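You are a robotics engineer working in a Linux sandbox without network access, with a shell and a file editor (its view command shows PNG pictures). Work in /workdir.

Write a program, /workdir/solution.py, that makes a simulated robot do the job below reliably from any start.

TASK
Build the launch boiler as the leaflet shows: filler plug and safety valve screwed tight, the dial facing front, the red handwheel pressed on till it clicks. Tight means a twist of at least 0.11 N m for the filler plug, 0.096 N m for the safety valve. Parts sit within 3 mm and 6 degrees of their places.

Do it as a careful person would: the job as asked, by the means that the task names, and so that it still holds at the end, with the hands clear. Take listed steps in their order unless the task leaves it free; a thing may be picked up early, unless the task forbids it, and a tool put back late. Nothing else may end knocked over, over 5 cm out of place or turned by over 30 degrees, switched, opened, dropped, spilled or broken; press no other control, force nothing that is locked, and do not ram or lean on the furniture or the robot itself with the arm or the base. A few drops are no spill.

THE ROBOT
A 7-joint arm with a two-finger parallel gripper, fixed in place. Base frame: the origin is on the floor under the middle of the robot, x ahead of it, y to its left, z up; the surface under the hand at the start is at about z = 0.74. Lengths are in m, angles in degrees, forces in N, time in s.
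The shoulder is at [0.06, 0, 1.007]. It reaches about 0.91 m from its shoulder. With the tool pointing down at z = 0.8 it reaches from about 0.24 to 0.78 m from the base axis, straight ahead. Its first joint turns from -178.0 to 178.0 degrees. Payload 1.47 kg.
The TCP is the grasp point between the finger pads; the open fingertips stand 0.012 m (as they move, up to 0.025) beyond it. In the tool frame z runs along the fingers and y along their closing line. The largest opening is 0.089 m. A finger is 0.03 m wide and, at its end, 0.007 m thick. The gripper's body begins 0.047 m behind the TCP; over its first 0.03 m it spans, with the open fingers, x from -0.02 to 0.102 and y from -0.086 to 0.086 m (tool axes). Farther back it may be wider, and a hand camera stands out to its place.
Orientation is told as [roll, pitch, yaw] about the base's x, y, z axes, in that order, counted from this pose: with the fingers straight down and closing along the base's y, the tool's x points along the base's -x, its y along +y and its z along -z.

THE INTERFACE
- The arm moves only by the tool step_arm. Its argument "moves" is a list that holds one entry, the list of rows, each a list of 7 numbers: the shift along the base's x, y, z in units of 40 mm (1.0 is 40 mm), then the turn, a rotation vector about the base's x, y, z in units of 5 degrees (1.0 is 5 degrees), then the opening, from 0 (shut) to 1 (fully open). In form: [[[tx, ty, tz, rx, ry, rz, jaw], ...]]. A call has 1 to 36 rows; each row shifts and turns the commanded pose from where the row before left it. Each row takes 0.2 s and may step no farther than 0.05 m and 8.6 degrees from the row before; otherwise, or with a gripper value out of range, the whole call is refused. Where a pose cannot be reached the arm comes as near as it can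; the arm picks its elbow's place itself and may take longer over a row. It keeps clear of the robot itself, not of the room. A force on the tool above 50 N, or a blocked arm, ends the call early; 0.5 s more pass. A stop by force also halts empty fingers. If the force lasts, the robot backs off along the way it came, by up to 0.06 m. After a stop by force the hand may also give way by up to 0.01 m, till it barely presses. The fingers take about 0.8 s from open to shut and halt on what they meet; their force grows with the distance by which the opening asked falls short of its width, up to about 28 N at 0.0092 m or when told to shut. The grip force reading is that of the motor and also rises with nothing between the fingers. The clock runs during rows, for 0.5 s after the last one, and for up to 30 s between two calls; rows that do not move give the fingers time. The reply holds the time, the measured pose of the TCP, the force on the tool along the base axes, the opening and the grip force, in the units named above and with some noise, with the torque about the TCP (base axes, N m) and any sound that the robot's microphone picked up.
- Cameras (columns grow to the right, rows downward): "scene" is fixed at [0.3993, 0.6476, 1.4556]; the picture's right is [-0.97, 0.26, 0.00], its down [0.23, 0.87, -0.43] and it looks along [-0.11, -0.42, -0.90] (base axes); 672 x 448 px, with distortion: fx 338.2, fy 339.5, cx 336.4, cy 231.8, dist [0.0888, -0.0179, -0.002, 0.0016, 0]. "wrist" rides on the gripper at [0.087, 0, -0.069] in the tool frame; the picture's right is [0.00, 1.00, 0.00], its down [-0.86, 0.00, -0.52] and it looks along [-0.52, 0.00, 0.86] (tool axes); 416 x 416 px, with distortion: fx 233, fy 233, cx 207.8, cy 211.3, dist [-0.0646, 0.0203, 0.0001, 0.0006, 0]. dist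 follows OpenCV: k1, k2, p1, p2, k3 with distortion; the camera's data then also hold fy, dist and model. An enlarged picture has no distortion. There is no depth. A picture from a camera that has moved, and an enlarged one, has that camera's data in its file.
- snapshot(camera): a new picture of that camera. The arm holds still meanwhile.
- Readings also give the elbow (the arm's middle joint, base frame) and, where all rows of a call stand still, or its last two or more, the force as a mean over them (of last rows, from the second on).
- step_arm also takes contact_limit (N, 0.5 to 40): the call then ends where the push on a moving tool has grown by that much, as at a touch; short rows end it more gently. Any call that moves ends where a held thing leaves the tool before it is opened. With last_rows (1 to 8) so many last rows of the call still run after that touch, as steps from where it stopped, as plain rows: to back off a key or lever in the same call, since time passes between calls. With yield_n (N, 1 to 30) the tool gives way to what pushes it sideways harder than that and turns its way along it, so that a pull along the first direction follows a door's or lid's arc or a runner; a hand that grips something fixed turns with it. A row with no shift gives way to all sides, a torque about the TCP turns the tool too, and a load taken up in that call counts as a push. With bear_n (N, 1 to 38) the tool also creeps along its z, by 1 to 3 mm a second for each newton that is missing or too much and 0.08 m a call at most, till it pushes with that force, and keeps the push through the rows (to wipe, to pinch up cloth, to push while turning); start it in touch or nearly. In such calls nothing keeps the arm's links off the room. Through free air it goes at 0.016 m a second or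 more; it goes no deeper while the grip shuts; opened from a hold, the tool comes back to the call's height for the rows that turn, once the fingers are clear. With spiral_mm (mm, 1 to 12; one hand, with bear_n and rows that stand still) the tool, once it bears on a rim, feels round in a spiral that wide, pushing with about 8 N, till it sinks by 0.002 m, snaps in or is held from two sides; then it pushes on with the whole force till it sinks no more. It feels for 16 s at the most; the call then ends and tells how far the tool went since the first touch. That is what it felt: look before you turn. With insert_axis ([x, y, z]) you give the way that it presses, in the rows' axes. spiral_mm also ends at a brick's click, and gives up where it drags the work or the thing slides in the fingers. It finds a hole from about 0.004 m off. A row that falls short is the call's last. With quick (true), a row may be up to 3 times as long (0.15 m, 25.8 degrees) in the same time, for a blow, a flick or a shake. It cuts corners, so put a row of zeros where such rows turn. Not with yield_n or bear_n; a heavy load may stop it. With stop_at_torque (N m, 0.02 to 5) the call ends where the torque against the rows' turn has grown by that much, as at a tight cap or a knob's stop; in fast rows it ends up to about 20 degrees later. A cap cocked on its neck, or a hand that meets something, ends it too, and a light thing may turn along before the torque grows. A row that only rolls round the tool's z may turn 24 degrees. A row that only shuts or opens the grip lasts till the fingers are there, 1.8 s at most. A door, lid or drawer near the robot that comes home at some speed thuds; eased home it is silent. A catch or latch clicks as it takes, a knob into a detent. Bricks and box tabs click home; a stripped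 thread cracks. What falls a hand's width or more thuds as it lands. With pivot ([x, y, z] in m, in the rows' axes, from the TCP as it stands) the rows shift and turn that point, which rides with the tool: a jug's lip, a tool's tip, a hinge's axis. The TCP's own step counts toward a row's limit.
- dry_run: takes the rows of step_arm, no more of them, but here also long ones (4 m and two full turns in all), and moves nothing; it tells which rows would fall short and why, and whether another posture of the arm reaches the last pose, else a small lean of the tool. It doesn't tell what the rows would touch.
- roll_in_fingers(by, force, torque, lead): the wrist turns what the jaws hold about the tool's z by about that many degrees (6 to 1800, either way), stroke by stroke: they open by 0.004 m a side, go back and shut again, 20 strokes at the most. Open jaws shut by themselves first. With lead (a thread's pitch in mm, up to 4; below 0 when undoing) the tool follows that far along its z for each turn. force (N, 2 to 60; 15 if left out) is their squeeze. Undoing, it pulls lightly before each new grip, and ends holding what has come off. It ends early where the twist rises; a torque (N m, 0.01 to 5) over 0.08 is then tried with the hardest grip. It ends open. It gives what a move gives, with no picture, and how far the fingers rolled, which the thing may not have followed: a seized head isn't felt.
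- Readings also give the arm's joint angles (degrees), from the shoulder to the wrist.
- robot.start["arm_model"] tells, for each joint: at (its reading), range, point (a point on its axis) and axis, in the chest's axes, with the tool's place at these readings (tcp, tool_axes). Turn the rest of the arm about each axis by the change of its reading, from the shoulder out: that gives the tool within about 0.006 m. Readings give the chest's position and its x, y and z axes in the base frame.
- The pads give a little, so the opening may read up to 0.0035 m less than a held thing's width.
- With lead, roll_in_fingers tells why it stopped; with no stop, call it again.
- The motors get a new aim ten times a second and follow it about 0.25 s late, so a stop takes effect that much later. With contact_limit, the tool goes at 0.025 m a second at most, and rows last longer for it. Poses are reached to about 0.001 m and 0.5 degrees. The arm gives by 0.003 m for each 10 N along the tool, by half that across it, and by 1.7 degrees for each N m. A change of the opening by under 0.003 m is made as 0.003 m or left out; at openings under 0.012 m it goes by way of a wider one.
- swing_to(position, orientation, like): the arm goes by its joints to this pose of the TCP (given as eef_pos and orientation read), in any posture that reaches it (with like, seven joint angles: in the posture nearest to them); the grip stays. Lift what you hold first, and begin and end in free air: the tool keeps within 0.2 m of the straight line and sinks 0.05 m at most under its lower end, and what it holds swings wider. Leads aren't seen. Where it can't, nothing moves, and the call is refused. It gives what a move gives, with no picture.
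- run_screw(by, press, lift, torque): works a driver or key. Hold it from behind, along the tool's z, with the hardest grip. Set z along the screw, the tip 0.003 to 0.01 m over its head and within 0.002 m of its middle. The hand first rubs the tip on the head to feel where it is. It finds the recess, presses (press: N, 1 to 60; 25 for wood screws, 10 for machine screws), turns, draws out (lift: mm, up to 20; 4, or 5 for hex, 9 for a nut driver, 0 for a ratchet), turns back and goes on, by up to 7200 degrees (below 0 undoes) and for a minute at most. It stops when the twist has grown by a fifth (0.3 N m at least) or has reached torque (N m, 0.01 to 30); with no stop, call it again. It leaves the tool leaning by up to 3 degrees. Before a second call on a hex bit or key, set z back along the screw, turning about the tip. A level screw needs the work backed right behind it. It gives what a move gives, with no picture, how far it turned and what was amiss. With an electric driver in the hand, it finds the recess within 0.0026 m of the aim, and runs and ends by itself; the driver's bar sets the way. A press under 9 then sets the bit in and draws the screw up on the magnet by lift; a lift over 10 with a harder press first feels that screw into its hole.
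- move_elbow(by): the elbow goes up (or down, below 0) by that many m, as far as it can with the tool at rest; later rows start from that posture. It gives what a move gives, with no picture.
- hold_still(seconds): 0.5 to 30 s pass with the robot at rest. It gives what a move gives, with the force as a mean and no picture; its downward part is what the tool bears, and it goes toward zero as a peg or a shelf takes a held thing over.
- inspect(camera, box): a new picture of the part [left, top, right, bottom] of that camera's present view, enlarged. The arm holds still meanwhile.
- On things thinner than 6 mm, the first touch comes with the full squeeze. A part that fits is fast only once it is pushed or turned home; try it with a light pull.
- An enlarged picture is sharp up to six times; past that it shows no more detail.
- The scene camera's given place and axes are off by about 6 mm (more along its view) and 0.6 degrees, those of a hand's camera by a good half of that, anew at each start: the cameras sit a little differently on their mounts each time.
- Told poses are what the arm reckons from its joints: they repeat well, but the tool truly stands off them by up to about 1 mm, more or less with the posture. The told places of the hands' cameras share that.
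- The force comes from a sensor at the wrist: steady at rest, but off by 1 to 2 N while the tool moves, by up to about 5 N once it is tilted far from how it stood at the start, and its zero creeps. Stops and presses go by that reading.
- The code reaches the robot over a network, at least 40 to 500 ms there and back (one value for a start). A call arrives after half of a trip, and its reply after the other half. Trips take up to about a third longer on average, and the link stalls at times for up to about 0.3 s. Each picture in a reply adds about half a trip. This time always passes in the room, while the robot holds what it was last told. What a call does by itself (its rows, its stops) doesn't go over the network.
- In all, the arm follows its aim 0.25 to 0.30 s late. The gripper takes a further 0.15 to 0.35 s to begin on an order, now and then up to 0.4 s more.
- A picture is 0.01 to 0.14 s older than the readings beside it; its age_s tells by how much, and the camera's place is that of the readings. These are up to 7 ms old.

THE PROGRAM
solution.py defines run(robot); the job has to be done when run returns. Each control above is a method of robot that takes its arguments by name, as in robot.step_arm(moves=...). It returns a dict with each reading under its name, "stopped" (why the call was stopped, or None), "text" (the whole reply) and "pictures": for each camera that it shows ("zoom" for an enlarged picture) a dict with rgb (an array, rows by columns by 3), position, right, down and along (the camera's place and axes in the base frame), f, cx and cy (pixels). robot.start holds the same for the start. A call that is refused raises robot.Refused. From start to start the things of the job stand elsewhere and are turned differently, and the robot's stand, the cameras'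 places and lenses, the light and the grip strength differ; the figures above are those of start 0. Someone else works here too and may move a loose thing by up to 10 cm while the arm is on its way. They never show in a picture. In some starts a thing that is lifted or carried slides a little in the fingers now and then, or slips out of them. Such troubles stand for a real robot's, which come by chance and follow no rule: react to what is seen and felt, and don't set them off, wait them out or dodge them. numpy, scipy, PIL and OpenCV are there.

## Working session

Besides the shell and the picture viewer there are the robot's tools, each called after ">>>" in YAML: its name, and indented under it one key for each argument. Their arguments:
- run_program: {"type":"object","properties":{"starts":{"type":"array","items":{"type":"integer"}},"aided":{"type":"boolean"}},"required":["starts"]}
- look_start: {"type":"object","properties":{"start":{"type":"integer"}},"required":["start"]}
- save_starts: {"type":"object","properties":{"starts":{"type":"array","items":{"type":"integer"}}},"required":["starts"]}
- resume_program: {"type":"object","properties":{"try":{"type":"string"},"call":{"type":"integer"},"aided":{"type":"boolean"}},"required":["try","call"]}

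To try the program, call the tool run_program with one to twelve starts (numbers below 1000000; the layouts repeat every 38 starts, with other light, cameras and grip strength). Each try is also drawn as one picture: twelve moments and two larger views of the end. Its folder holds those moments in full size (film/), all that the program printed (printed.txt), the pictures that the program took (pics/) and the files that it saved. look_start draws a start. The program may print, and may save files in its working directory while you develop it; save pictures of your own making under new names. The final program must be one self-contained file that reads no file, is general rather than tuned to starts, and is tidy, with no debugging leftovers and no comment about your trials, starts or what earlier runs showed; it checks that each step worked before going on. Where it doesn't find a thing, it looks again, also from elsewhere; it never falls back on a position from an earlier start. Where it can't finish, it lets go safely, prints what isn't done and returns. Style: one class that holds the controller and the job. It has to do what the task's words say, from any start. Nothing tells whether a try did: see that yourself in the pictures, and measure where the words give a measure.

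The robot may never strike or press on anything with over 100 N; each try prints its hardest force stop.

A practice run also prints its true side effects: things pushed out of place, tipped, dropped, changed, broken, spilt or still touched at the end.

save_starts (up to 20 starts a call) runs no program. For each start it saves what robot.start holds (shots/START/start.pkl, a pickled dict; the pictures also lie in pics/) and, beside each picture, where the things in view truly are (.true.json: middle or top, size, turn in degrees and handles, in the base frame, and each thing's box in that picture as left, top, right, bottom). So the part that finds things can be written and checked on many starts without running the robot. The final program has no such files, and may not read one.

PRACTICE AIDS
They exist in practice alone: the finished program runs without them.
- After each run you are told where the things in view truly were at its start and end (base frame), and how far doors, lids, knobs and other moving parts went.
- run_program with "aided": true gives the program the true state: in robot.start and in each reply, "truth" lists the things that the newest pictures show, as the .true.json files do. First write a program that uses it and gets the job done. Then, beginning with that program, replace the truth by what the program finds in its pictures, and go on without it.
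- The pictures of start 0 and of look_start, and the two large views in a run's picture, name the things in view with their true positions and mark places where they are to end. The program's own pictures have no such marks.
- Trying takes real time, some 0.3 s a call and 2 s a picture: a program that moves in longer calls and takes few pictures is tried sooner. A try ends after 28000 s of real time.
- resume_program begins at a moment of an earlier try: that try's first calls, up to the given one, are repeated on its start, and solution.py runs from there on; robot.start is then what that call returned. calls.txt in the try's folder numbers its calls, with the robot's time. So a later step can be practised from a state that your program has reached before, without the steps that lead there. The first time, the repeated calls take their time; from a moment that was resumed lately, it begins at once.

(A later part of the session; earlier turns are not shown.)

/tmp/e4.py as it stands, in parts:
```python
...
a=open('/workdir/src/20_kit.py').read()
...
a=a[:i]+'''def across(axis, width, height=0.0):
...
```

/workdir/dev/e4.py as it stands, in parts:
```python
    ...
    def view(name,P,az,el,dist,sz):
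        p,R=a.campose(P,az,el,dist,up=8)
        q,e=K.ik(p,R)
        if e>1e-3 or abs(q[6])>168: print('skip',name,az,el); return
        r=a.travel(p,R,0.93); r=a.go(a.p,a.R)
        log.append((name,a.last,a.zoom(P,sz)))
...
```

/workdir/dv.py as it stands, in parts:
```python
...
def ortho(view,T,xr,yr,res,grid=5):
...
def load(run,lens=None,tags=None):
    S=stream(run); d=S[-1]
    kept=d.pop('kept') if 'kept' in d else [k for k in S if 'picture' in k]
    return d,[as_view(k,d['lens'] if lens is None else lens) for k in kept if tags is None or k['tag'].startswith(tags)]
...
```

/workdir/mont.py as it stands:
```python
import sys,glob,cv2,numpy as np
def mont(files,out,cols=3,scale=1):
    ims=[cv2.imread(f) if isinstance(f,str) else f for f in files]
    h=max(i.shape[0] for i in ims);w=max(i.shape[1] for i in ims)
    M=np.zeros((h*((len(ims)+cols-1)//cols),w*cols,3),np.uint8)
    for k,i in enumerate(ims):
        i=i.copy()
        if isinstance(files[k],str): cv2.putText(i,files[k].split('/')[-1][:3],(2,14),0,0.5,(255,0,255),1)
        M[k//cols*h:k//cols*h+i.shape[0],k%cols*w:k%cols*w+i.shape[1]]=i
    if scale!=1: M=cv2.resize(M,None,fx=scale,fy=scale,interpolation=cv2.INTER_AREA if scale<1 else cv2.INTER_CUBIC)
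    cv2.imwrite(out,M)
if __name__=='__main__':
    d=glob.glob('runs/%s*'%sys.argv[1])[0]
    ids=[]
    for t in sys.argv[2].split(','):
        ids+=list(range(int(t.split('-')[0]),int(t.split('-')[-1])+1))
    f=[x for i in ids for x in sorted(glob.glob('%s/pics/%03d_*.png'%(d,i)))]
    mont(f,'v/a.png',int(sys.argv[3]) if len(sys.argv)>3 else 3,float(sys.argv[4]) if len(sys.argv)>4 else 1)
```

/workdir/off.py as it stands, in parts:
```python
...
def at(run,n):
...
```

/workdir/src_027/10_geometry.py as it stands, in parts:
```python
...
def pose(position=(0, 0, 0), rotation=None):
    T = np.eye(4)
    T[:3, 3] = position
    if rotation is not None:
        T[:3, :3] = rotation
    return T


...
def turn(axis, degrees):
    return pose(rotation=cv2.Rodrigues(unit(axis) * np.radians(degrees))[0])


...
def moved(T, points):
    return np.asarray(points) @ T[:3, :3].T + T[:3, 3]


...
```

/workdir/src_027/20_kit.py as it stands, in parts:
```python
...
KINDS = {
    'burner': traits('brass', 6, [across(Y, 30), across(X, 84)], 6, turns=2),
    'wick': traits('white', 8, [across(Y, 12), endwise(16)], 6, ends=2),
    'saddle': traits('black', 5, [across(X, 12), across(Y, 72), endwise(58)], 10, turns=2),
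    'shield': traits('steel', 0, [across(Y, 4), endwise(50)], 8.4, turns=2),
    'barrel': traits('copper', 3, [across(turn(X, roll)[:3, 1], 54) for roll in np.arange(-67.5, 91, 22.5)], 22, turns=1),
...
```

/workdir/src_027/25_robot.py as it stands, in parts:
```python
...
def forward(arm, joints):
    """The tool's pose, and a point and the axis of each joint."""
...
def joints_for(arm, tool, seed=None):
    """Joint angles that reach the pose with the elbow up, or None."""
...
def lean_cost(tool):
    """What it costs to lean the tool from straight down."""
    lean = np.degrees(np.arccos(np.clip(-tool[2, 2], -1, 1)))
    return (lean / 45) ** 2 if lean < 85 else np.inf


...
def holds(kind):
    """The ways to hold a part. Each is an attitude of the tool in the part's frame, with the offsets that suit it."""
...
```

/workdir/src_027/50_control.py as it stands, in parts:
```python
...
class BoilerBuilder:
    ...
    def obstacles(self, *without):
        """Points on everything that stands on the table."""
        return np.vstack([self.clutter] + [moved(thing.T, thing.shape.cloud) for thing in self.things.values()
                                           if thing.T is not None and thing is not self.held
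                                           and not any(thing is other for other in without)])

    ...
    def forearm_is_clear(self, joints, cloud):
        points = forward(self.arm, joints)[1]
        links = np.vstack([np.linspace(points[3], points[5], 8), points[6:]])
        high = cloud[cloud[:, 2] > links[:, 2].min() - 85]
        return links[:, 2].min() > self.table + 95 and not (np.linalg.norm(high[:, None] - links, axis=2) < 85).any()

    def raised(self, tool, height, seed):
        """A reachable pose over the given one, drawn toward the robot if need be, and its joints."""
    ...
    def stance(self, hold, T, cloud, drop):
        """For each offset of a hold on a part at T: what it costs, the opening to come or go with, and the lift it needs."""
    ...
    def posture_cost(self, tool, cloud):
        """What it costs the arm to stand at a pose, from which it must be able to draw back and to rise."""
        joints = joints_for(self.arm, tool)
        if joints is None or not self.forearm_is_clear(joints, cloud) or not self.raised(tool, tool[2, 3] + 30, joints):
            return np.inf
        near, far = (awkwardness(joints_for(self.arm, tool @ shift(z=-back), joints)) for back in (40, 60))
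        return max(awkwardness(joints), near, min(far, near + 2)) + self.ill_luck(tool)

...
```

```bash
cd /workdir && cat > t70.py <<'E'
from off import *
import time
b=at('028_start223',226); p=b.things['funnel top']
print(moved(p.T,p.shape.middle), p.T[:3,2], b.table)
cloud=b.obstacles(p)
T=p.T
best=[]
for hold in holds('funnel top'):
  for spin in KINDS['funnel top'].turns:
    st=T@spin
    lc=lean_cost(st@hold.frame)
    if lc>5: continue
    costs,op,lift=b.stance(hold,st,cloud,0)
    if not np.isfinite(costs).any(): continue
    k=(costs+hold.costs).argmin()
    tool=st@hold.frame@pose(hold.offsets[k])
    j=joints_for(b.arm,tool)
    if j is None: continue
    pts=forward(b.arm,np.array(j))[1]
    links=np.vstack([np.linspace(pts[3],pts[5],8),pts[6:]])
    d=np.linalg.norm(cloud[:,None]-links,axis=2)
    best.append((b.posture_cost(tool,cloud), hold.width,hold.pitch, round(lc,2), tool[:3,2].round(2), j.round(), b.forearm_is_clear(j,cloud), b.raised(tool,tool[2,3]+30,j) is not None, d.min().round(), d.min(0).argmin(), links[:,2].min().round()))
best.sort(key=lambda x:(x[0], -x[8]))
for x in best[:25]: print(x)
print(len(best))
print([ (n,t.T[:3,3].round()) for n,t in b.things.items() if t.T is not None])
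E
python3 t70.py; cut -c1-200 runs/028_start223/log.txt | grep  'funnel top' | head; ls runs/028_start223/film
```

```text
[635.13 482.7  763.13] [-0.  0.  1.] 740.4652321087372
(inf, 30, np.float64(7.5), np.float64(0.03), array([ 0.11,  0.06, -0.99]), array([40., 72., -0., 35., -1., 66., 12.]), False, True, np.float64(71.0), np.int64(8), np.float64(935.0))
(inf, 30, np.float64(7.5), np.float64(0.03), array([ 0.07,  0.11, -0.99]), array([ 39.,  73.,   0.,  33.,   2.,  67., -21.]), False, True, np.float64(69.0), np.int64(8), np.float64(935.0))
(inf, 30, np.float64(7.5), np.float64(0.03), array([ 0.09,  0.09, -0.99]), array([40., 70.,  0., 39.,  1., 64., -5.]), False, True, np.float64(68.0), np.int64(8), np.float64(934.0))
(inf, 30, np.float64(15.0), np.float64(0.11), array([ 0.26, -0.  , -0.97]), array([ 43.,  66.,  -1.,  48., -11.,  56.,  49.]), False, True, np.float64(68.0), np.int64(8), np.float64(932.0))
(inf, 30, np.float64(15.0), np.float64(0.11), array([ 0.13,  0.22, -0.97]), array([ 39.,  63.,   1.,  54.,   6.,  49., -24.]), False, True, np.float64(57.0), np.int64(8), np.float64(933.0))
5
[('board', array([513., 466., 752.])), ('bedplate', array([513., 466., 763.])), ('leaflet', array([592., 617., 744.])), ('racks', array([513., 466., 752.])), ('burner', array([513., 466., 764.])), ('wick 1', array([496., 483., 782.])), ('wick 2', array([530., 449., 782.])), ('saddle 1', array([557., 422., 764.])), ('saddle 2', array([469., 509., 764.])), ('shield 1', array([535., 488., 764.])), ('shield 2', array([491., 444., 764.])), ('barrel', array([512., 466., 827.])), ('plug', array([481., 496., 856.])), ('valve', array([514., 464., 856.])), ('dome', array([546., 433., 857.])), ('dial', array([453., 524., 855.])), ('wheel', array([546., 433., 892.])), ('separator', array([624.,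 355., 764.])), ('separator top', array([624., 355., 819.])), ('bend', array([609., 370., 835.])), ('funnel', array([576., 403., 858.])), ('funnel top', array([635., 483., 753.]))]
[85 72s p25] found funnel top (75.2 98.3 0.0 | 0.8 77.7 41.9) s0.71 i0.90 o0.00
[1127 2182s p217] located funnel top (75.0 97.7 0.3 | 0.1 132.6 44.5) s0.96 i0.92 o0.00 moved 0.8
there is no grip for the funnel top
[1136 2234s p220] located funnel top (75.0 97.7 0.2 | 0.1 -80.5 45.1) s0.97 i0.89 o0.00 moved 0.1
there is no grip for the funnel top
[1145 2284s p223] located funnel top (75.0 97.9 0.2 | 0.1 148.5 44.2) s0.97 i0.91 o0.00 moved 0.2
there is no grip for the funnel top
[1153 2333s p226] located funnel top (75.0 97.7 0.2 | 0.2 89.8 41.8) s0.96 i0.93 o0.00 moved 0.1
there is no grip for the funnel top
[1163 2383s p229] located funnel top (75.1 97.8 0.2 | 0.1 -96.6 46.0) s0.97 i0.88 o0.00 moved 0.1
00_0s.png
01_50s.png
02_147s.png
03_272s.png
04_444s.png
05_686s.png
06_989s.png
07_1269s.png
08_1573s.png
09_2038s.png
10_2561s.png
11_3153s.png
```

View /workdir/runs/028_start223/film.png

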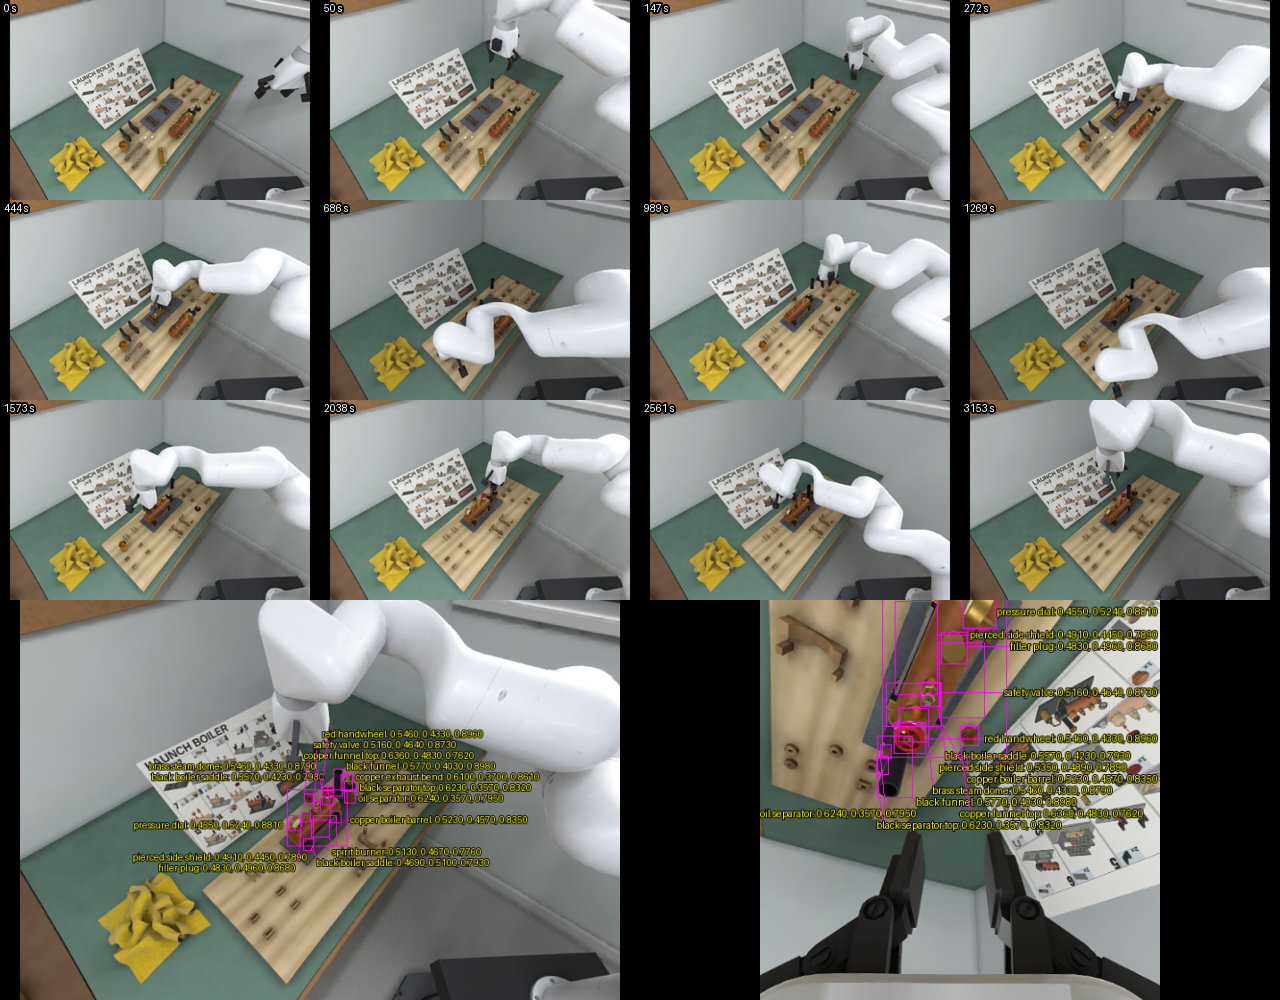

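```bash
cd /workdir && python3 t32.py 028_start224 bend 258 259 282 283 285 286 && cat t32.py; cut -c1-200 runs/028_start224/log.txt | grep -v '] lower' | grep -n -B12 'the bend slipped'
```

```text
from off import *
import sys
run=sys.argv[1]; ns=[int(a) for a in sys.argv[3:]]; name=sys.argv[2]
S=stream(run); d=S[-1]; K={x['n']:x for x in S if 'picture' in x}
ims=[]
for n in ns:
    v=as_view(K[n],d['lens']); k=K[n]
    items=[(SHAPES[nm.rstrip(' 12')],T) for nm,T in k['things'].items() if T is not None and nm==name and not (k['held'] and k['held'][0]==nm)]
    if k['held'] and k['held'][0]==name: items.append((SHAPES[name.rstrip(' 12')],k['tool']@k['held'][1]))
    im=overlay(v,items,scale=500/max(v.rgb.shape[:2])); cv2.putText(im,str(n),(5,15),0,0.5,(0,255,255),1); ims.append(im)
mont(ims,'v/a.png',3)
232-[1224 2458s p219] grip w15.5 of 16.0 27.0 [ 1.2 -0.7 -1.4] [ 0.3 -0.1]
233-[1229 2465s p220] in hand s0.94 (0.0 -0.1 0.3 | 0.0 -0.0 0.0)
234-[1230 2465s p221] assembly [ 0.2 -0.5 -0.3] yaw -0.01 bedplate [ 0. -0.  0.] s0.78 n154 barrel [ 0.1  0.1 -0. ] s0.60 n320 separator [ 0. -0. -0.] s0.71 n347
235-[1241 2483s p221] seated (-0.7 0.1 1.3 | 0.2 -0.2 0.1) [-0.5  0.   2.9]
236-[1250 2502s p222] assembly [-0.2  0.6 -0.3] yaw -0.02 bedplate [-0.  0.  0.] s0.54 n315 barrel [-0.4 -0.1 -0. ] s0.54 n374 separator [-0.  0.  0.] s0.62 n91
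237-[1251 2502s p223] sits separator top s0.87 n261 best 0.87 (-0.1 0.0 0.9 | -0.4 0.0 2.1)
238-[1251 2502s p223] == done separator top cpu 326 rss 328
239-[1258 2511s p226] located bend (297.0 -164.3 -2.0 | 0.9 -105.8 179.3) s0.68 i0.78 o0.04 moved 4.6
240-[1258 2511s p226] plan bend final cost 0.9 pitch 0 w6 open 19/19 tip [ 0.  0. 22.] lean 1 0
241-[1262 2521s p227] hover (296.9 -164.8 -1.4 | 1.0 -99.9 179.8) s0.62 last 0.58
242-[1270 2535s p227] grip w5.6 of 6.0 26.1 [ 1.1 -0.7 -1.4] [-0.2  0.6]
243-[1274 2540s p227] stopped: stopped in row 6: the held thing left the tool; the commanded pose is now the measured one [ 1.3 -0.9 -1.7]
244:the bend slipped out of the fingers
```

View /workdir/v/a.png

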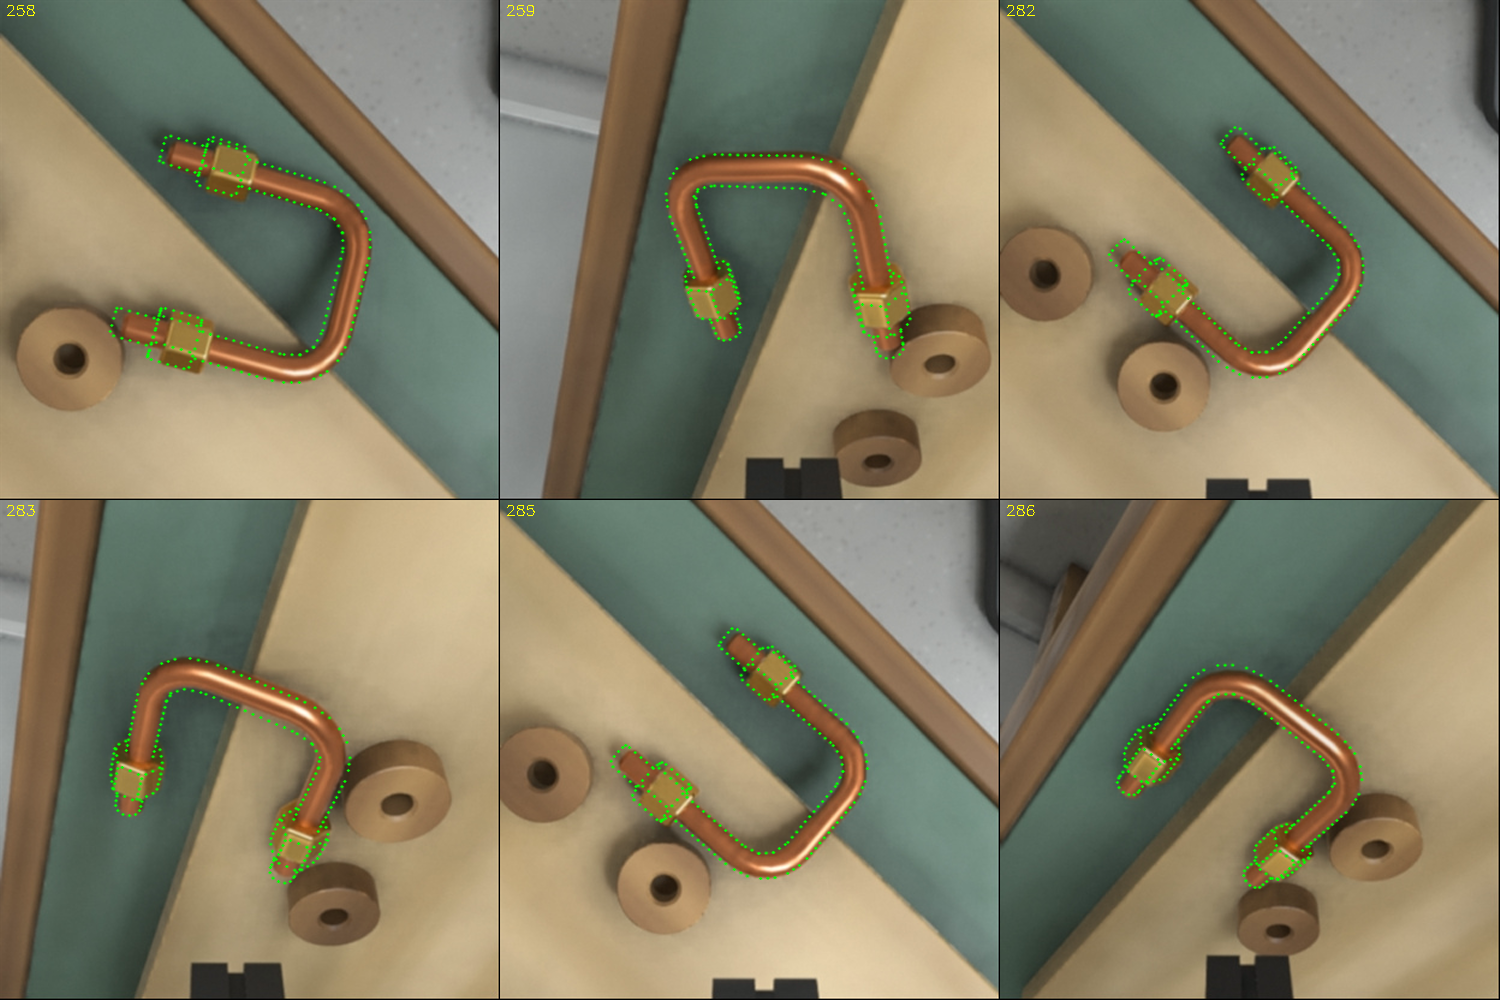

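```bash
cd /workdir && cat src/10_geometry.py | sed -n 1,218p && cat src/35_finding.py
```

```text
"""Builds the launch boiler of the leaflet.

Every part has a small solid model. Poses are found by fitting the models' edges to pictures
of the hand camera, grips are chosen by testing the hand against the models, and each part is
looked at before it is taken, while it is held and after it is set in.
Lengths are in mm and angles in degrees; poses are 4 x 4 matrices.
"""
from collections import Counter
from functools import lru_cache
from itertools import islice
from types import SimpleNamespace

import cv2
import numpy as np
from scipy.spatial import cKDTree
from scipy.spatial.transform import Rotation
from scipy.special import expit

X, Y, Z = np.eye(3)
CORNERS = np.array(list(np.ndindex(2, 2, 2)), bool)


# ------------------------------------------------------------------ poses

def unit(v):
    v = np.asarray(v, float)
    return v / np.maximum(np.linalg.norm(v, axis=-1, keepdims=True), 1e-12)


def pose(position=(0, 0, 0), rotation=None):
    T = np.eye(4)
    T[:3, 3] = position
    if rotation is not None:
        T[:3, :3] = rotation
    return T


def shift(x=0.0, y=0.0, z=0.0):
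    return pose((x, y, z))


def turn(axis, degrees):
    return pose(rotation=cv2.Rodrigues(unit(axis) * np.radians(degrees))[0])


def inverse(T):
    return pose(-T[:3, :3].T @ T[:3, 3], T[:3, :3].T)


def moved(T, points):
    return np.asarray(points) @ T[:3, :3].T + T[:3, 3]


def rotation_vector(R):
    return Rotation.from_matrix(R[:3, :3]).as_rotvec(degrees=True)


def angle_between(a, b):
    return float(np.degrees(np.arccos(np.clip(unit(a) @ unit(b), -1, 1))))


def heading(v):
    return float(np.degrees(np.arctan2(v[1], v[0])))


def swing(a, b):
    """The shortest turn that takes direction a to direction b."""
    axis = np.cross(a, b)
    if np.linalg.norm(axis) < 1e-9:
        axis = np.cross(a, X if abs(unit(a)[0]) < 0.9 else Y)
    return turn(axis, angle_between(a, b))


def nudged(T, step):
    """T after a small shift (mm) and turn (radians) along its own axes."""
    return T @ pose(step[:3], cv2.Rodrigues(np.array(step[3:6], float))[0])


def departure(start, T):
    """The step that nudges the start to T."""
    away = inverse(start) @ T
    return np.r_[away[:3, 3], np.radians(rotation_vector(away))]


def apart(a, b):
    """How far two poses are apart, in mm or degrees, whichever is more."""
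    step = departure(a, b)
    return max(np.linalg.norm(step[:3]), np.degrees(np.linalg.norm(step[3:])))


def about(point, T):
    """The turn T, made about a point."""
    return pose(point) @ T @ pose(-np.asarray(point))


# ------------------------------------------------------------------ solids

def lathe(profile, paint, frame=np.eye(4), smooth=()):
    """A solid of revolution; the profile's (radius, height) points run from the bottom outward and up."""
    profile = np.array(profile, float)
    around = np.linspace(0, 2 * np.pi, 17)
    rings = np.stack([np.outer(profile[:, 0], np.cos(around)), np.outer(profile[:, 0], np.sin(around)),
                      np.outer(profile[:, 1], np.ones(17))], -1)
    faces = np.stack([rings[:-1, :-1], rings[:-1, 1:], rings[1:, 1:], rings[1:, :-1]], 2).reshape(-1, 4, 3)
    points, tangents = [np.zeros((0, 3))], [np.zeros((0, 3))]
    for index, (radius, height) in enumerate(profile):
        if radius > 0 and index not in smooth:
            a = np.linspace(0, 2 * np.pi, max(12, int(radius * 3.5)), endpoint=False)
            points.append(np.c_[radius * np.cos(a), radius * np.sin(a), 0 * a + height])
            tangents.append(np.c_[-np.sin(a), np.cos(a), 0 * a])
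    flanks = [np.zeros((0, 4))]
    for a, b in zip(profile[:-1], profile[1:]):
        if b[1] > a[1]:
            count = max(1, round(np.linalg.norm(b - a) / 1.8))
            share = (np.arange(count)[:, None] + 0.5) / count
            flanks.append(np.c_[a + share * (b - a), np.tile(unit(b - a), (count, 1))])
    return SimpleNamespace(faces=moved(frame, faces), points=moved(frame, np.vstack(points)), paint=paint,
                           tangents=np.vstack(tangents) @ frame[:3, :3].T, flanks=np.vstack(flanks), frame=frame)


def prism(outline, low, high, paint, frame=np.eye(4), smooth=(), fan=None, spacing=1.8):
    """An anticlockwise outline drawn out along z; all of the outline is in sight of the point `fan`."""
    outline = np.array(outline, float)
    fan = outline.mean(0) if fan is None else fan
    faces, lines = [], []
    for index, (a, b) in enumerate(zip(outline, np.roll(outline, -1, 0))):
        a0, b0, a1, b1 = [*a, low], [*b, low], [*a, high], [*b, high]
        faces.append([a0, b0, b1, a1])
        lines += [(a0, b0), (a1, b1)] + ([] if index in smooth else [(a0, a1)])
        if len(outline) > 4:
            faces += [[a1, b1, [*fan, high], [*fan, high]], [b0, a0, [*fan, low], [*fan, low]]]
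    if len(outline) == 4:
        faces += [[[*p, high] for p in outline], [[*p, low] for p in outline[::-1]]]
    points, tangents = [], []
    for a, b in np.array(lines, float):
        count = max(1, round(np.linalg.norm(b - a) / spacing))
        points.append(a + (np.arange(count)[:, None] + 0.5) / count * (b - a))
        tangents.append(np.tile(unit(b - a), (count, 1)))
    return SimpleNamespace(faces=moved(frame, np.array(faces, float)), points=moved(frame, np.vstack(points)),
                           tangents=np.vstack(tangents) @ frame[:3, :3].T, flanks=(), paint=paint)


def block(xs, ys, zs, paint, spacing=1.8):
    (x0, x1), (y0, y1), (z0, z1) = sorted(xs), sorted(ys), sorted(zs)
    return prism([(x0, y0), (x1, y0), (x1, y1), (x0, y1)], z0, z1, paint, spacing=spacing)


def rod(a, b, radius, paint):
    a, b = np.array(a, float), np.array(b, float)
    length = np.linalg.norm(b - a)
    return lathe([(radius, 0), (radius, length)], paint, pose(a) @ swing(Z, b - a), smooth=(0, 1))


def hexagon(flats, low, high, paint, frame=np.eye(4)):
    a = np.radians(np.arange(0, 360, 60))
    return prism(np.c_[np.cos(a), np.sin(a)] * flats / 3 ** 0.5, low, high, paint, frame)


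def model(*solids, grain=2.5):
    """Solids joined to a thing: faces, sharp edges, round flanks and points spread over its skin."""
    faces = np.vstack([s.faces for s in solids])
    normals = unit(np.cross(faces[:, 2] - faces[:, 0], faces[:, 3] - faces[:, 1]))
    paints = np.concatenate([[s.paint] * len(s.faces) for s in solids])
    skin, owner = [], []
    for index, (a, b, c, d) in enumerate(faces):
        spans = np.linalg.norm([b - a + c - d, d - a + c - b], axis=1) / 2
        u, v = (((np.arange(n) + 0.5) / n) for n in np.maximum(1, np.round(spans / grain)).astype(int))
        u, v = u[:, None, None], v[None, :, None]
        skin.append(((a + u * (b - a)) * (1 - v) + (d + u * (c - d)) * v).reshape(-1, 3))
        owner += [index] * len(skin[-1])
    skin, points = np.vstack(skin), np.vstack([s.points for s in solids])
    low, high = faces.reshape(-1, 3).min(0), faces.reshape(-1, 3).max(0)
    return SimpleNamespace(faces=faces, normals=normals, paints=paints, points=points, rounds=[s for s in solids if len(s.flanks)],
                           tangents=np.vstack([s.tangents for s in solids]), skin=skin, skin_normals=normals[owner],
                           skin_paints=paints[owner], cloud=np.vstack([skin, points]), low=low, high=high,
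                           middle=(low + high) / 2, reach=float(np.linalg.norm(faces - (low + high) / 2, axis=2).max()))


def beyond(shape, points):
    """How far points in the shape's frame, of two or three coordinates, lie outside its bounds."""
    count = np.shape(points)[-1]
    return np.maximum(shape.low[:count] - points, points - shape.high[:count]).max(-1)


def hidden(shape, eye, points, slack=0.8):
    """Which of the points the shape hides from the eye; both are in the shape's frame."""
    depth = np.einsum('ij,ij->i', shape.normals, shape.faces[:, 0] - eye)
    front = depth < 0
    corners = shape.faces[front] - eye
    walls = np.cross(np.roll(corners, -1, 1), corners).astype(np.float32)
    length = np.linalg.norm(points - eye, axis=1)
    rays = ((points - eye) / length[:, None]).astype(np.float32).T
    hit = (shape.normals[front] / depth[front, None]).astype(np.float32) @ rays > 1 / (length - slack).astype(np.float32)
    for k in range(4):
        hit &= walls[:, k] @ rays >= 0
    return hit.any(0)


def visible_edges(shape, eye, most=600):
    """Points and tangents of the shape's edges and outlines that are in sight of the eye."""
    points, tangents = [shape.points], [shape.tangents]
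    for solid in shape.rounds:
        e = moved(inverse(solid.frame), eye)
        r, z, dr, dz = solid.flanks.T
        cosine = (r - dr / dz * (z - e[2])) / max(np.hypot(e[0], e[1]), 1e-6)
        seen = abs(cosine) < 1
        for side in (1, -1):
            a = np.arctan2(e[1], e[0]) + side * np.arccos(cosine[seen])
            points.append(moved(solid.frame, np.c_[r[seen] * np.cos(a), r[seen] * np.sin(a), z[seen]]))
            tangents.append(np.c_[dr[seen] * np.cos(a), dr[seen] * np.sin(a), dz[seen]] @ solid.frame[:3, :3].T)
    points, tangents = np.vstack(points), np.vstack(tangents)
    if len(points) > 2 * most:
        some = np.linspace(0, len(points) - 1, 2 * most).astype(int)
        points, tangents = points[some], tangents[some]
    seen = ~hidden(shape, eye, points)
    return points[seen], tangents[seen]


# ------------------------------------------------------------------ finding things

PAINTS = ('brass', 'copper', 'black', 'white', 'red', 'steel')


def top_view(view, frame, xs, ys, image, mask):
    """An image of the view laid onto the plane z = 0 of the frame, and where the mask leaves it in sight."""
    grid = np.stack([*np.meshgrid(xs, ys), np.zeros((len(ys), len(xs)))], -1)
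    pixels = project(view, moved(frame, grid))
    return sample(image, pixels), (moved(inverse(view.T) @ frame, grid)[..., 2] > 1) & (sample(mask, pixels) > 0.99)


def uncovered(view, solids, margin, paints=PAINTS):
    """A mask of where the picture shows none of the (shape, pose) pairs' faces that have one of the paints."""
    mask = np.pad(view.filled[1:-1, 1:-1], 1) * np.uint8(255)
    for shape, T in solids:
        for face in project(view, moved(T, shape.faces[np.isin(shape.paints, paints)])):
            cv2.fillConvexPoly(mask, face.clip(-20000, 20000).astype(np.int32), 0)
    return cv2.erode(mask, np.ones((2 * margin + 1,) * 2, np.uint8))


def open_pixels(view):
    """A mask of where the picture is not covered by the hand."""
    if view.open is None:
        view.open = uncovered(view, view.blockers[:1], 5)
    return view.open


def tints(view, wood):
    """How much lighter, redder and yellower than the board each pixel is."""
    return np.moveaxis(view.tones / np.float32(PACKING[view.tones.dtype]) - wood, -1, 0)


def board_guess(view, near, span, yaws, step):
    """The pose near the given one at which the bright, warm board with the dark bedplate on it stands out best."""
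    xs, ys = np.arange(-370, 455, step), np.arange(-245, 150, step)
    pattern = np.zeros((len(ys), len(xs)), np.float32)
    for shape, value in ((SHAPES['board'], 1), (SHAPES['bedplate'], -0.5)):
        pattern[np.ix_((ys > shape.low[1]) & (ys < shape.high[1]), (xs > shape.low[0]) & (xs < shape.high[0]))] = value
    best = (-np.inf, None)
    for yaw in yaws:
        frame = near @ turn(Z, yaw)
        tones, seen = top_view(view, frame, *(np.arange(v[0] - span, v[-1] + span, step) for v in (xs, ys)),
                               view.tones, open_pixels(view))
        tones = tones - np.median(tones[seen], axis=0)
        wood = (np.tanh((tones[..., 1] - 0.05) / 0.1) + tones[..., 0]) * seen
        score = cv2.matchTemplate(wood.astype(np.float32), pattern - pattern.mean(), cv2.TM_CCORR)
        row, column = np.unravel_index(score.argmax(), score.shape)
        if score.max() > best[0]:
            best = (score.max(), frame @ shift(column * step - span, row * step - span))
    return best[1]


def leaflet_guess(views, board, wood):
    """The pose of the leaflet, which leans back behind the board: where its white rim borders on something else."""
    rim = [(x, 5) for x in np.linspace(-205, 205, 14)] + [(s * 205, z) for s in (1, -1) for z in np.linspace(20, 150, 6)]
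    outside = [(x, -7) for x in np.linspace(-205, 205, 14)] + [(s * 218, z) for s in (1, -1) for z in np.linspace(20, 150, 6)]
    lean = turn(X, -30)
    spots = moved(lean, np.insert(np.array(rim + outside), 1, 0, axis=1))
    places = moved(board, [(x, y, -BOARD_THICKNESS) for x in range(-300, 400, 8) for y in range(120, 380, 6)])
    papers = []
    for view in views:
        light, red, yellow = tints(view, wood)
        paper = expit((-0.1 - yellow) / 0.03) * expit((red + 0.29) / 0.03) * expit((light + 0.7) / 0.1)
        papers.append(np.dstack([packed(paper), open_pixels(view)]))
    best = (-np.inf, None)
    for yaw in np.arange(-40, 41, 2.5):
        R = (board @ turn(Z, yaw))[:3, :3]
        score = 0
        for view, paper in zip(views, papers):
            values = sample(paper, project(view, places[:, None] + spots @ R.T))
            on, off = np.split(values, 2, axis=1)
            score = score + ((on[..., 0] - off[..., 0]) * on[..., 1] * off[..., 1]).sum(1)
        if score.max() > best[0]:
            best = (score.max(), pose(places[score.argmax()], R) @ lean)
    return best[1]
```

```bash
cd /workdir && cat dv.py | head -70; grep -h 'located bend' runs/028_*/log.txt | cut -c1-120 | head -20; grep -h -A6 'plan bend' runs/028_start21*/log.txt | cut -c1-150 | grep -E 'grip|in hand|seated'
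```

```text
import glob,pickle,json,sys,time
for _f in sorted(glob.glob('/workdir/src/[1-4]*.py')): exec(compile(open(_f).read(),_f,'exec'))
from mont import mont
np.set_printoptions(precision=2,suppress=True,linewidth=170)
def overlay(view,items,scale=1,crop=None,col=(0,255,0)):
    im=view.rgb[...,::-1].clip(0,255).astype(np.uint8); o=np.zeros(2)
    if crop is not None:
        c=project(view,crop[0]); h=crop[1]*view.f/np.linalg.norm(crop[0]-view.T[:3,3]); scale=crop[2]/(2*h); o=c-h
        im=cv2.warpAffine(im,np.array([[scale,0,-o[0]*scale],[0,scale,-o[1]*scale]]),(crop[2],crop[2]),flags=cv2.INTER_CUBIC)
    else: im=cv2.warpAffine(im,np.array([[scale,0,0],[0,scale,0.]]),(int(im.shape[1]*scale),int(im.shape[0]*scale)),flags=cv2.INTER_CUBIC)
    for shape,T in items:
        p,t=edges_in_view(shape,T,view)
        for u in (project(view,moved(T,p))-o)*scale: cv2.circle(im,(int(u[0]*8),int(u[1]*8)),7,col,-1,cv2.LINE_AA,3)
    return im
def ortho(view,T,xr,yr,res,grid=5):
    "picture of plane z=0 of frame T with a mm grid"
    xs=np.arange(xr[0],xr[1],1/res); ys=np.arange(yr[1],yr[0],-1/res)
    P=np.stack([*np.meshgrid(xs,ys),np.zeros((len(ys),len(xs)))],-1)
    u=project(view,moved(T,P)).astype(np.float32)
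    im=cv2.remap(view.rgb,u[...,0],u[...,1],cv2.INTER_CUBIC)[...,::-1].clip(0,255).astype(np.uint8).copy()
    for x in range(int(np.ceil(xr[0]/grid))*grid,int(xr[1]),grid):
        c=int(round((x-xr[0])*res))
        if x%(2*grid)==0: cv2.putText(im,str(x),(c-8,10),0,0.33,(255,255,0),1)
        for y in range(int(np.ceil(yr[0]/grid))*grid,int(yr[1]),grid):
            r=int(round((yr[1]-y)*res)); im[max(r-1,0):r+1,max(c-1,0):c+1]=(255,255,0) if (x%(2*grid)==0 and y%(2*grid)==0) else (255,0,255)
            if y%(2*grid)==0 and c<grid*res+1: cv2.putText(im,str(y),(0,r+3),0,0.33,(255,255,0),1)
    return im
def show(T): return np.r_[T[:3,3],Rotation.from_matrix(T[:3,:3]).as_euler('xyz',degrees=True)]
def all_edges(shape,eye):
    global hidden
    h=hidden; hidden=lambda s,e,p,slack=0: np.zeros(len(p),bool)
    try: r=visible_edges(shape,eye,10**6)
    finally: hidden=h
    return r
def fitdims(build,par,inst,reaches=(2,1.5,1,0.7,0.5,0.4,0.4),sig=1.5):
    "inst: [T,views,give]"
    keys=list(par); x0=np.array([par[k] for k in keys],float); x=x0.copy(); n=len(keys)
    mk=lambda x: build(SimpleNamespace(**dict(zip(keys,x))))
    for reach in reaches:
        sh=mk(x); per=[mk(x+0.003*np.eye(n)[i]) for i in range(n)]
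        H=np.zeros((n+6*len(inst),)*2); g=np.zeros(len(H)); H[:n,:n]=np.eye(n)/sig**2; g[:n]=(x0-x)/sig**2
        for k,it in enumerate(inst):
            it[0]=fit(sh,it[0],it[1],(reach,),it[2]); T=it[0]
            cols=np.r_[0:n,n+6*k:n+6*k+6]; H[cols[n:],cols[n:]]+=1/np.r_[it[2][:3],np.radians(it[2][3:])]**2
            for v in it[1]:
                eye=moved(inverse(T),v.T[:3,3]); p,t=all_edges(sh,eye)
                ok=~hidden(sh,eye,p)&in_sight(v,moved(T,p))&(np.linalg.norm(np.cross(t,unit(p-eye)),axis=1)>0.25)
                if ok.sum()<6: continue
                m=match_edges(v,T,p[ok],t[ok],reach); J=np.zeros((ok.sum(),n))
                for i in range(n):
                    q=all_edges(per[i],eye)[0]; e=0.003
                    if len(q)!=len(p): q=all_edges(mk(x-0.003*np.eye(n)[i]),eye)[0]; e=-0.003
                    if len(q)==len(p): J[:,i]=((q-p)[ok]/e*m.by_thing[:,:3]).sum(1)
                J=np.c_[J,m.by_thing]; w=robust(m,reach)/(0.4+m.pixel_size)**2
                H[np.ix_(cols,cols)]+=(J.T*w)@J; g[cols]+=(J.T*w)@m.gaps
        d=np.linalg.solve(H,g); x+=d[:n]
        for k,it in enumerate(inst): it[0]=nudged(it[0],d[n+6*k:n+6*k+6])
    sd=np.sqrt(np.diag(np.linalg.inv(H)))[:n]
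    print(' '.join('%s=%.1f%s'%(k,v,'?' if s>0.4 else '') for k,v,s in zip(keys,x,sd)),'| sup',[round(float(edge_support(mk(x),it[0],it[1])[0]),2) for it in inst])
    return mk(x)
def multistart(shape,c,views,tilt,n=24,give=(8,8,8,20,20,20)):
    best=[]
    for a in np.arange(n)*360/n:
        T=pose(c)@turn(Z,a)@turn(Y,tilt)@pose(-shape.middle)
        T=fit(shape,T,views,(5,4,3,2,1.2,0.7),give); best.append((edge_support(shape,T,views)[0],a,T))
    return max(best,key=lambda b:b[0])[2]
def stream(run):
    f=open(glob.glob('/workdir/runs/%s/log.pkl'%run)[0],'rb'); out=[]
    while 1:
        try: out.append(pickle.load(f))
[1362 2787s p266] located bend (296.8 -164.4 -1.7 | 1.2 -66.9 0.5) s0.77 i0.79 o0.03 moved 4.3
[998 1966s p192] located bend (296.8 -165.3 -1.3 | 0.7 -151.9 -1.0) s0.73 i0.78 o0.04 moved 3.7
[1091 2135s p191] located bend (297.1 -165.0 -2.2 | 0.8 -72.3 0.4) s0.84 i0.79 o0.04 moved 4.5
[1008 2030s p180] located bend (296.9 -167.6 -1.7 | 1.6 92.3 0.0) s0.68 i0.73 o0.04 moved 3.7
[858 1721s p151] located bend (296.8 -163.9 -2.0 | 1.0 -65.1 0.2) s0.79 i0.81 o0.06 moved 4.8
[935 1900s p161] located bend (296.5 -164.2 -1.8 | 1.1 -56.5 0.2) s0.82 i0.80 o0.04 moved 4.5
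[897 1944s p156] located bend (296.2 -166.0 -1.8 | 0.6 -73.3 -179.4) s0.79 i0.80 o0.06 moved 4.0
[928 2005s p163] located bend (296.4 -165.8 -1.6 | 1.0 -102.8 180.0) s0.81 i0.80 o0.06 moved 1.2
[1017 1989s p199] located bend (296.7 -165.0 -1.6 | 1.4 -81.1 0.0) s0.74 i0.79 o0.03 moved 3.9
[1258 2511s p226] located bend (297.0 -164.3 -2.0 | 0.9 -105.8 179.3) s0.68 i0.78 o0.04 moved 4.6
[1337 2622s p259] located bend (283.8 -195.2 2.0 | 93.4 -150.8 120.5) s0.69 i0.75 o0.01 moved 2.2
[1372 2692s p265] located bend (302.0 -193.9 -1.8 | 88.9 -155.7 114.0) s0.70 i0.77 o0.01 moved 1.7
[1400 2748s p271] located bend (317.3 -191.0 -1.8 | 87.8 -154.5 114.8) s0.69 i0.77 o0.01 moved 0.9
[1436 2823s p277] located bend (317.9 -190.5 -1.6 | 88.3 -153.7 115.8) s0.67 i0.77 o0.01 moved 3.1
[1473 2915s p283] located bend (307.2 -199.6 -2.7 | 82.8 -176.4 91.1) s0.67 i0.75 o0.01 moved 1.6
[1484 2944s p286] located bend (307.1 -199.2 -3.0 | 82.7 -176.1 91.5) s0.66 i0.76 o0.01 moved 0.4
[1494 2977s p289] located bend (307.0 -200.2 -2.4 | 82.9 -176.9 90.6) s0.65 i0.74 o0.00 moved 0.9
[1503 3001s p292] located bend (306.4 -200.4 0.2 | 90.5 -177.4 92.8) s0.71 i0.73 o0.02 moved 1.1
[1510 3018s p295] located bend (306.5 -200.4 -0.8 | 88.2 -176.9 92.5) s0.66 i0.74 o0.01 moved 0.3
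[1519 3042s p298] located bend (307.0 -199.8 -5.0 | 81.9 -176.5 90.8) s0.71 i0.78 o0.00 moved 1.6
[1375 2824s p267] grip w5.7 of 6.0 27.2 [ 0.1 -0.1  0.7] [ 0. -1.]
[1382 2835s p268] in hand s0.73 (0.0 -0.7 0.0 | -0.2 0.0 0.1)
[1011 2001s p193] grip w5.6 of 6.0 27.2 [-0.4  0.8  0.6] [-0.2  0.6]
[1016 2009s p194] in hand s0.84 (-0.3 -0.3 -1.4 | 0.1 -2.9 -0.0)
[1100 2161s p192] grip w5.6 of 6.0 26.6 [ 0.1  0.2 -0.1] [-0.  -0.1]
[1105 2171s p193] in hand s0.75 (0.0 -0.1 -0.5 | 0.4 -2.5 -0.1)
[1020 2053s p181] grip w5.5 of 6.0 26.5 [-0.8 -0.5  0.5] [-0.  -0.5]
[1025 2062s p182] in hand s0.72 (-0.2 -0.0 -2.7 | 0.2 -7.4 -0.1)
[1029 2065s p184] in hand s0.77 (-0.1 0.1 -0.3 | -0.1 -0.0 -0.0)
```

```bash
cd /workdir && cat > t71.py <<'E'
from off import *
b=at('028_start224',286); p=b.things['bend']
S=b.S
ns=[n for n in range(281,323) if n in S]
vs=[b.view(n) for n in ns]
T=p.T
ims=[]
for n in (282,285,288,291):
    v=b.view(n); ims.append(ortho(v,T@turn(X,90),(-32,32),(-6,56),11))
mont(ims,'v/a.png',2)
print(pickle.load(open('shots/0/start.pkl','rb')).keys())
import json
for f in glob.glob('shots/0/pics/*.true.json')[:1]:
    d=json.load(open(f)); 
    for t in (d if isinstance(d,list) else d.get('things',d)): 
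        if 'bend' in str(t): print(t)
E
python3 t71.py; grep -l bend shots/*/pics/*.true.json | head -3
```

```text
dict_keys(['stopped', 'text', 'time', 'eef_pos', 'orientation', 'wrist_force', 'ft_torque', 'width', 'grasp_force', 'joint angles', 'elbow', 'chest position', 'chest axes', 'pictures', 'arm_model'])
{'name': 'copper exhaust bend', 'centre': [0.429, 0.175, 0.777], 'size': [0.052, 0.011, 0.05], 'yaw': -45.0, 'tilt': 0, 'foot_top_z': [0.752, 0.802]}
shots/0/pics/000_scene.true.json
shots/0/pics/000_wrist.true.json
shots/1/pics/000_scene.true.json
```

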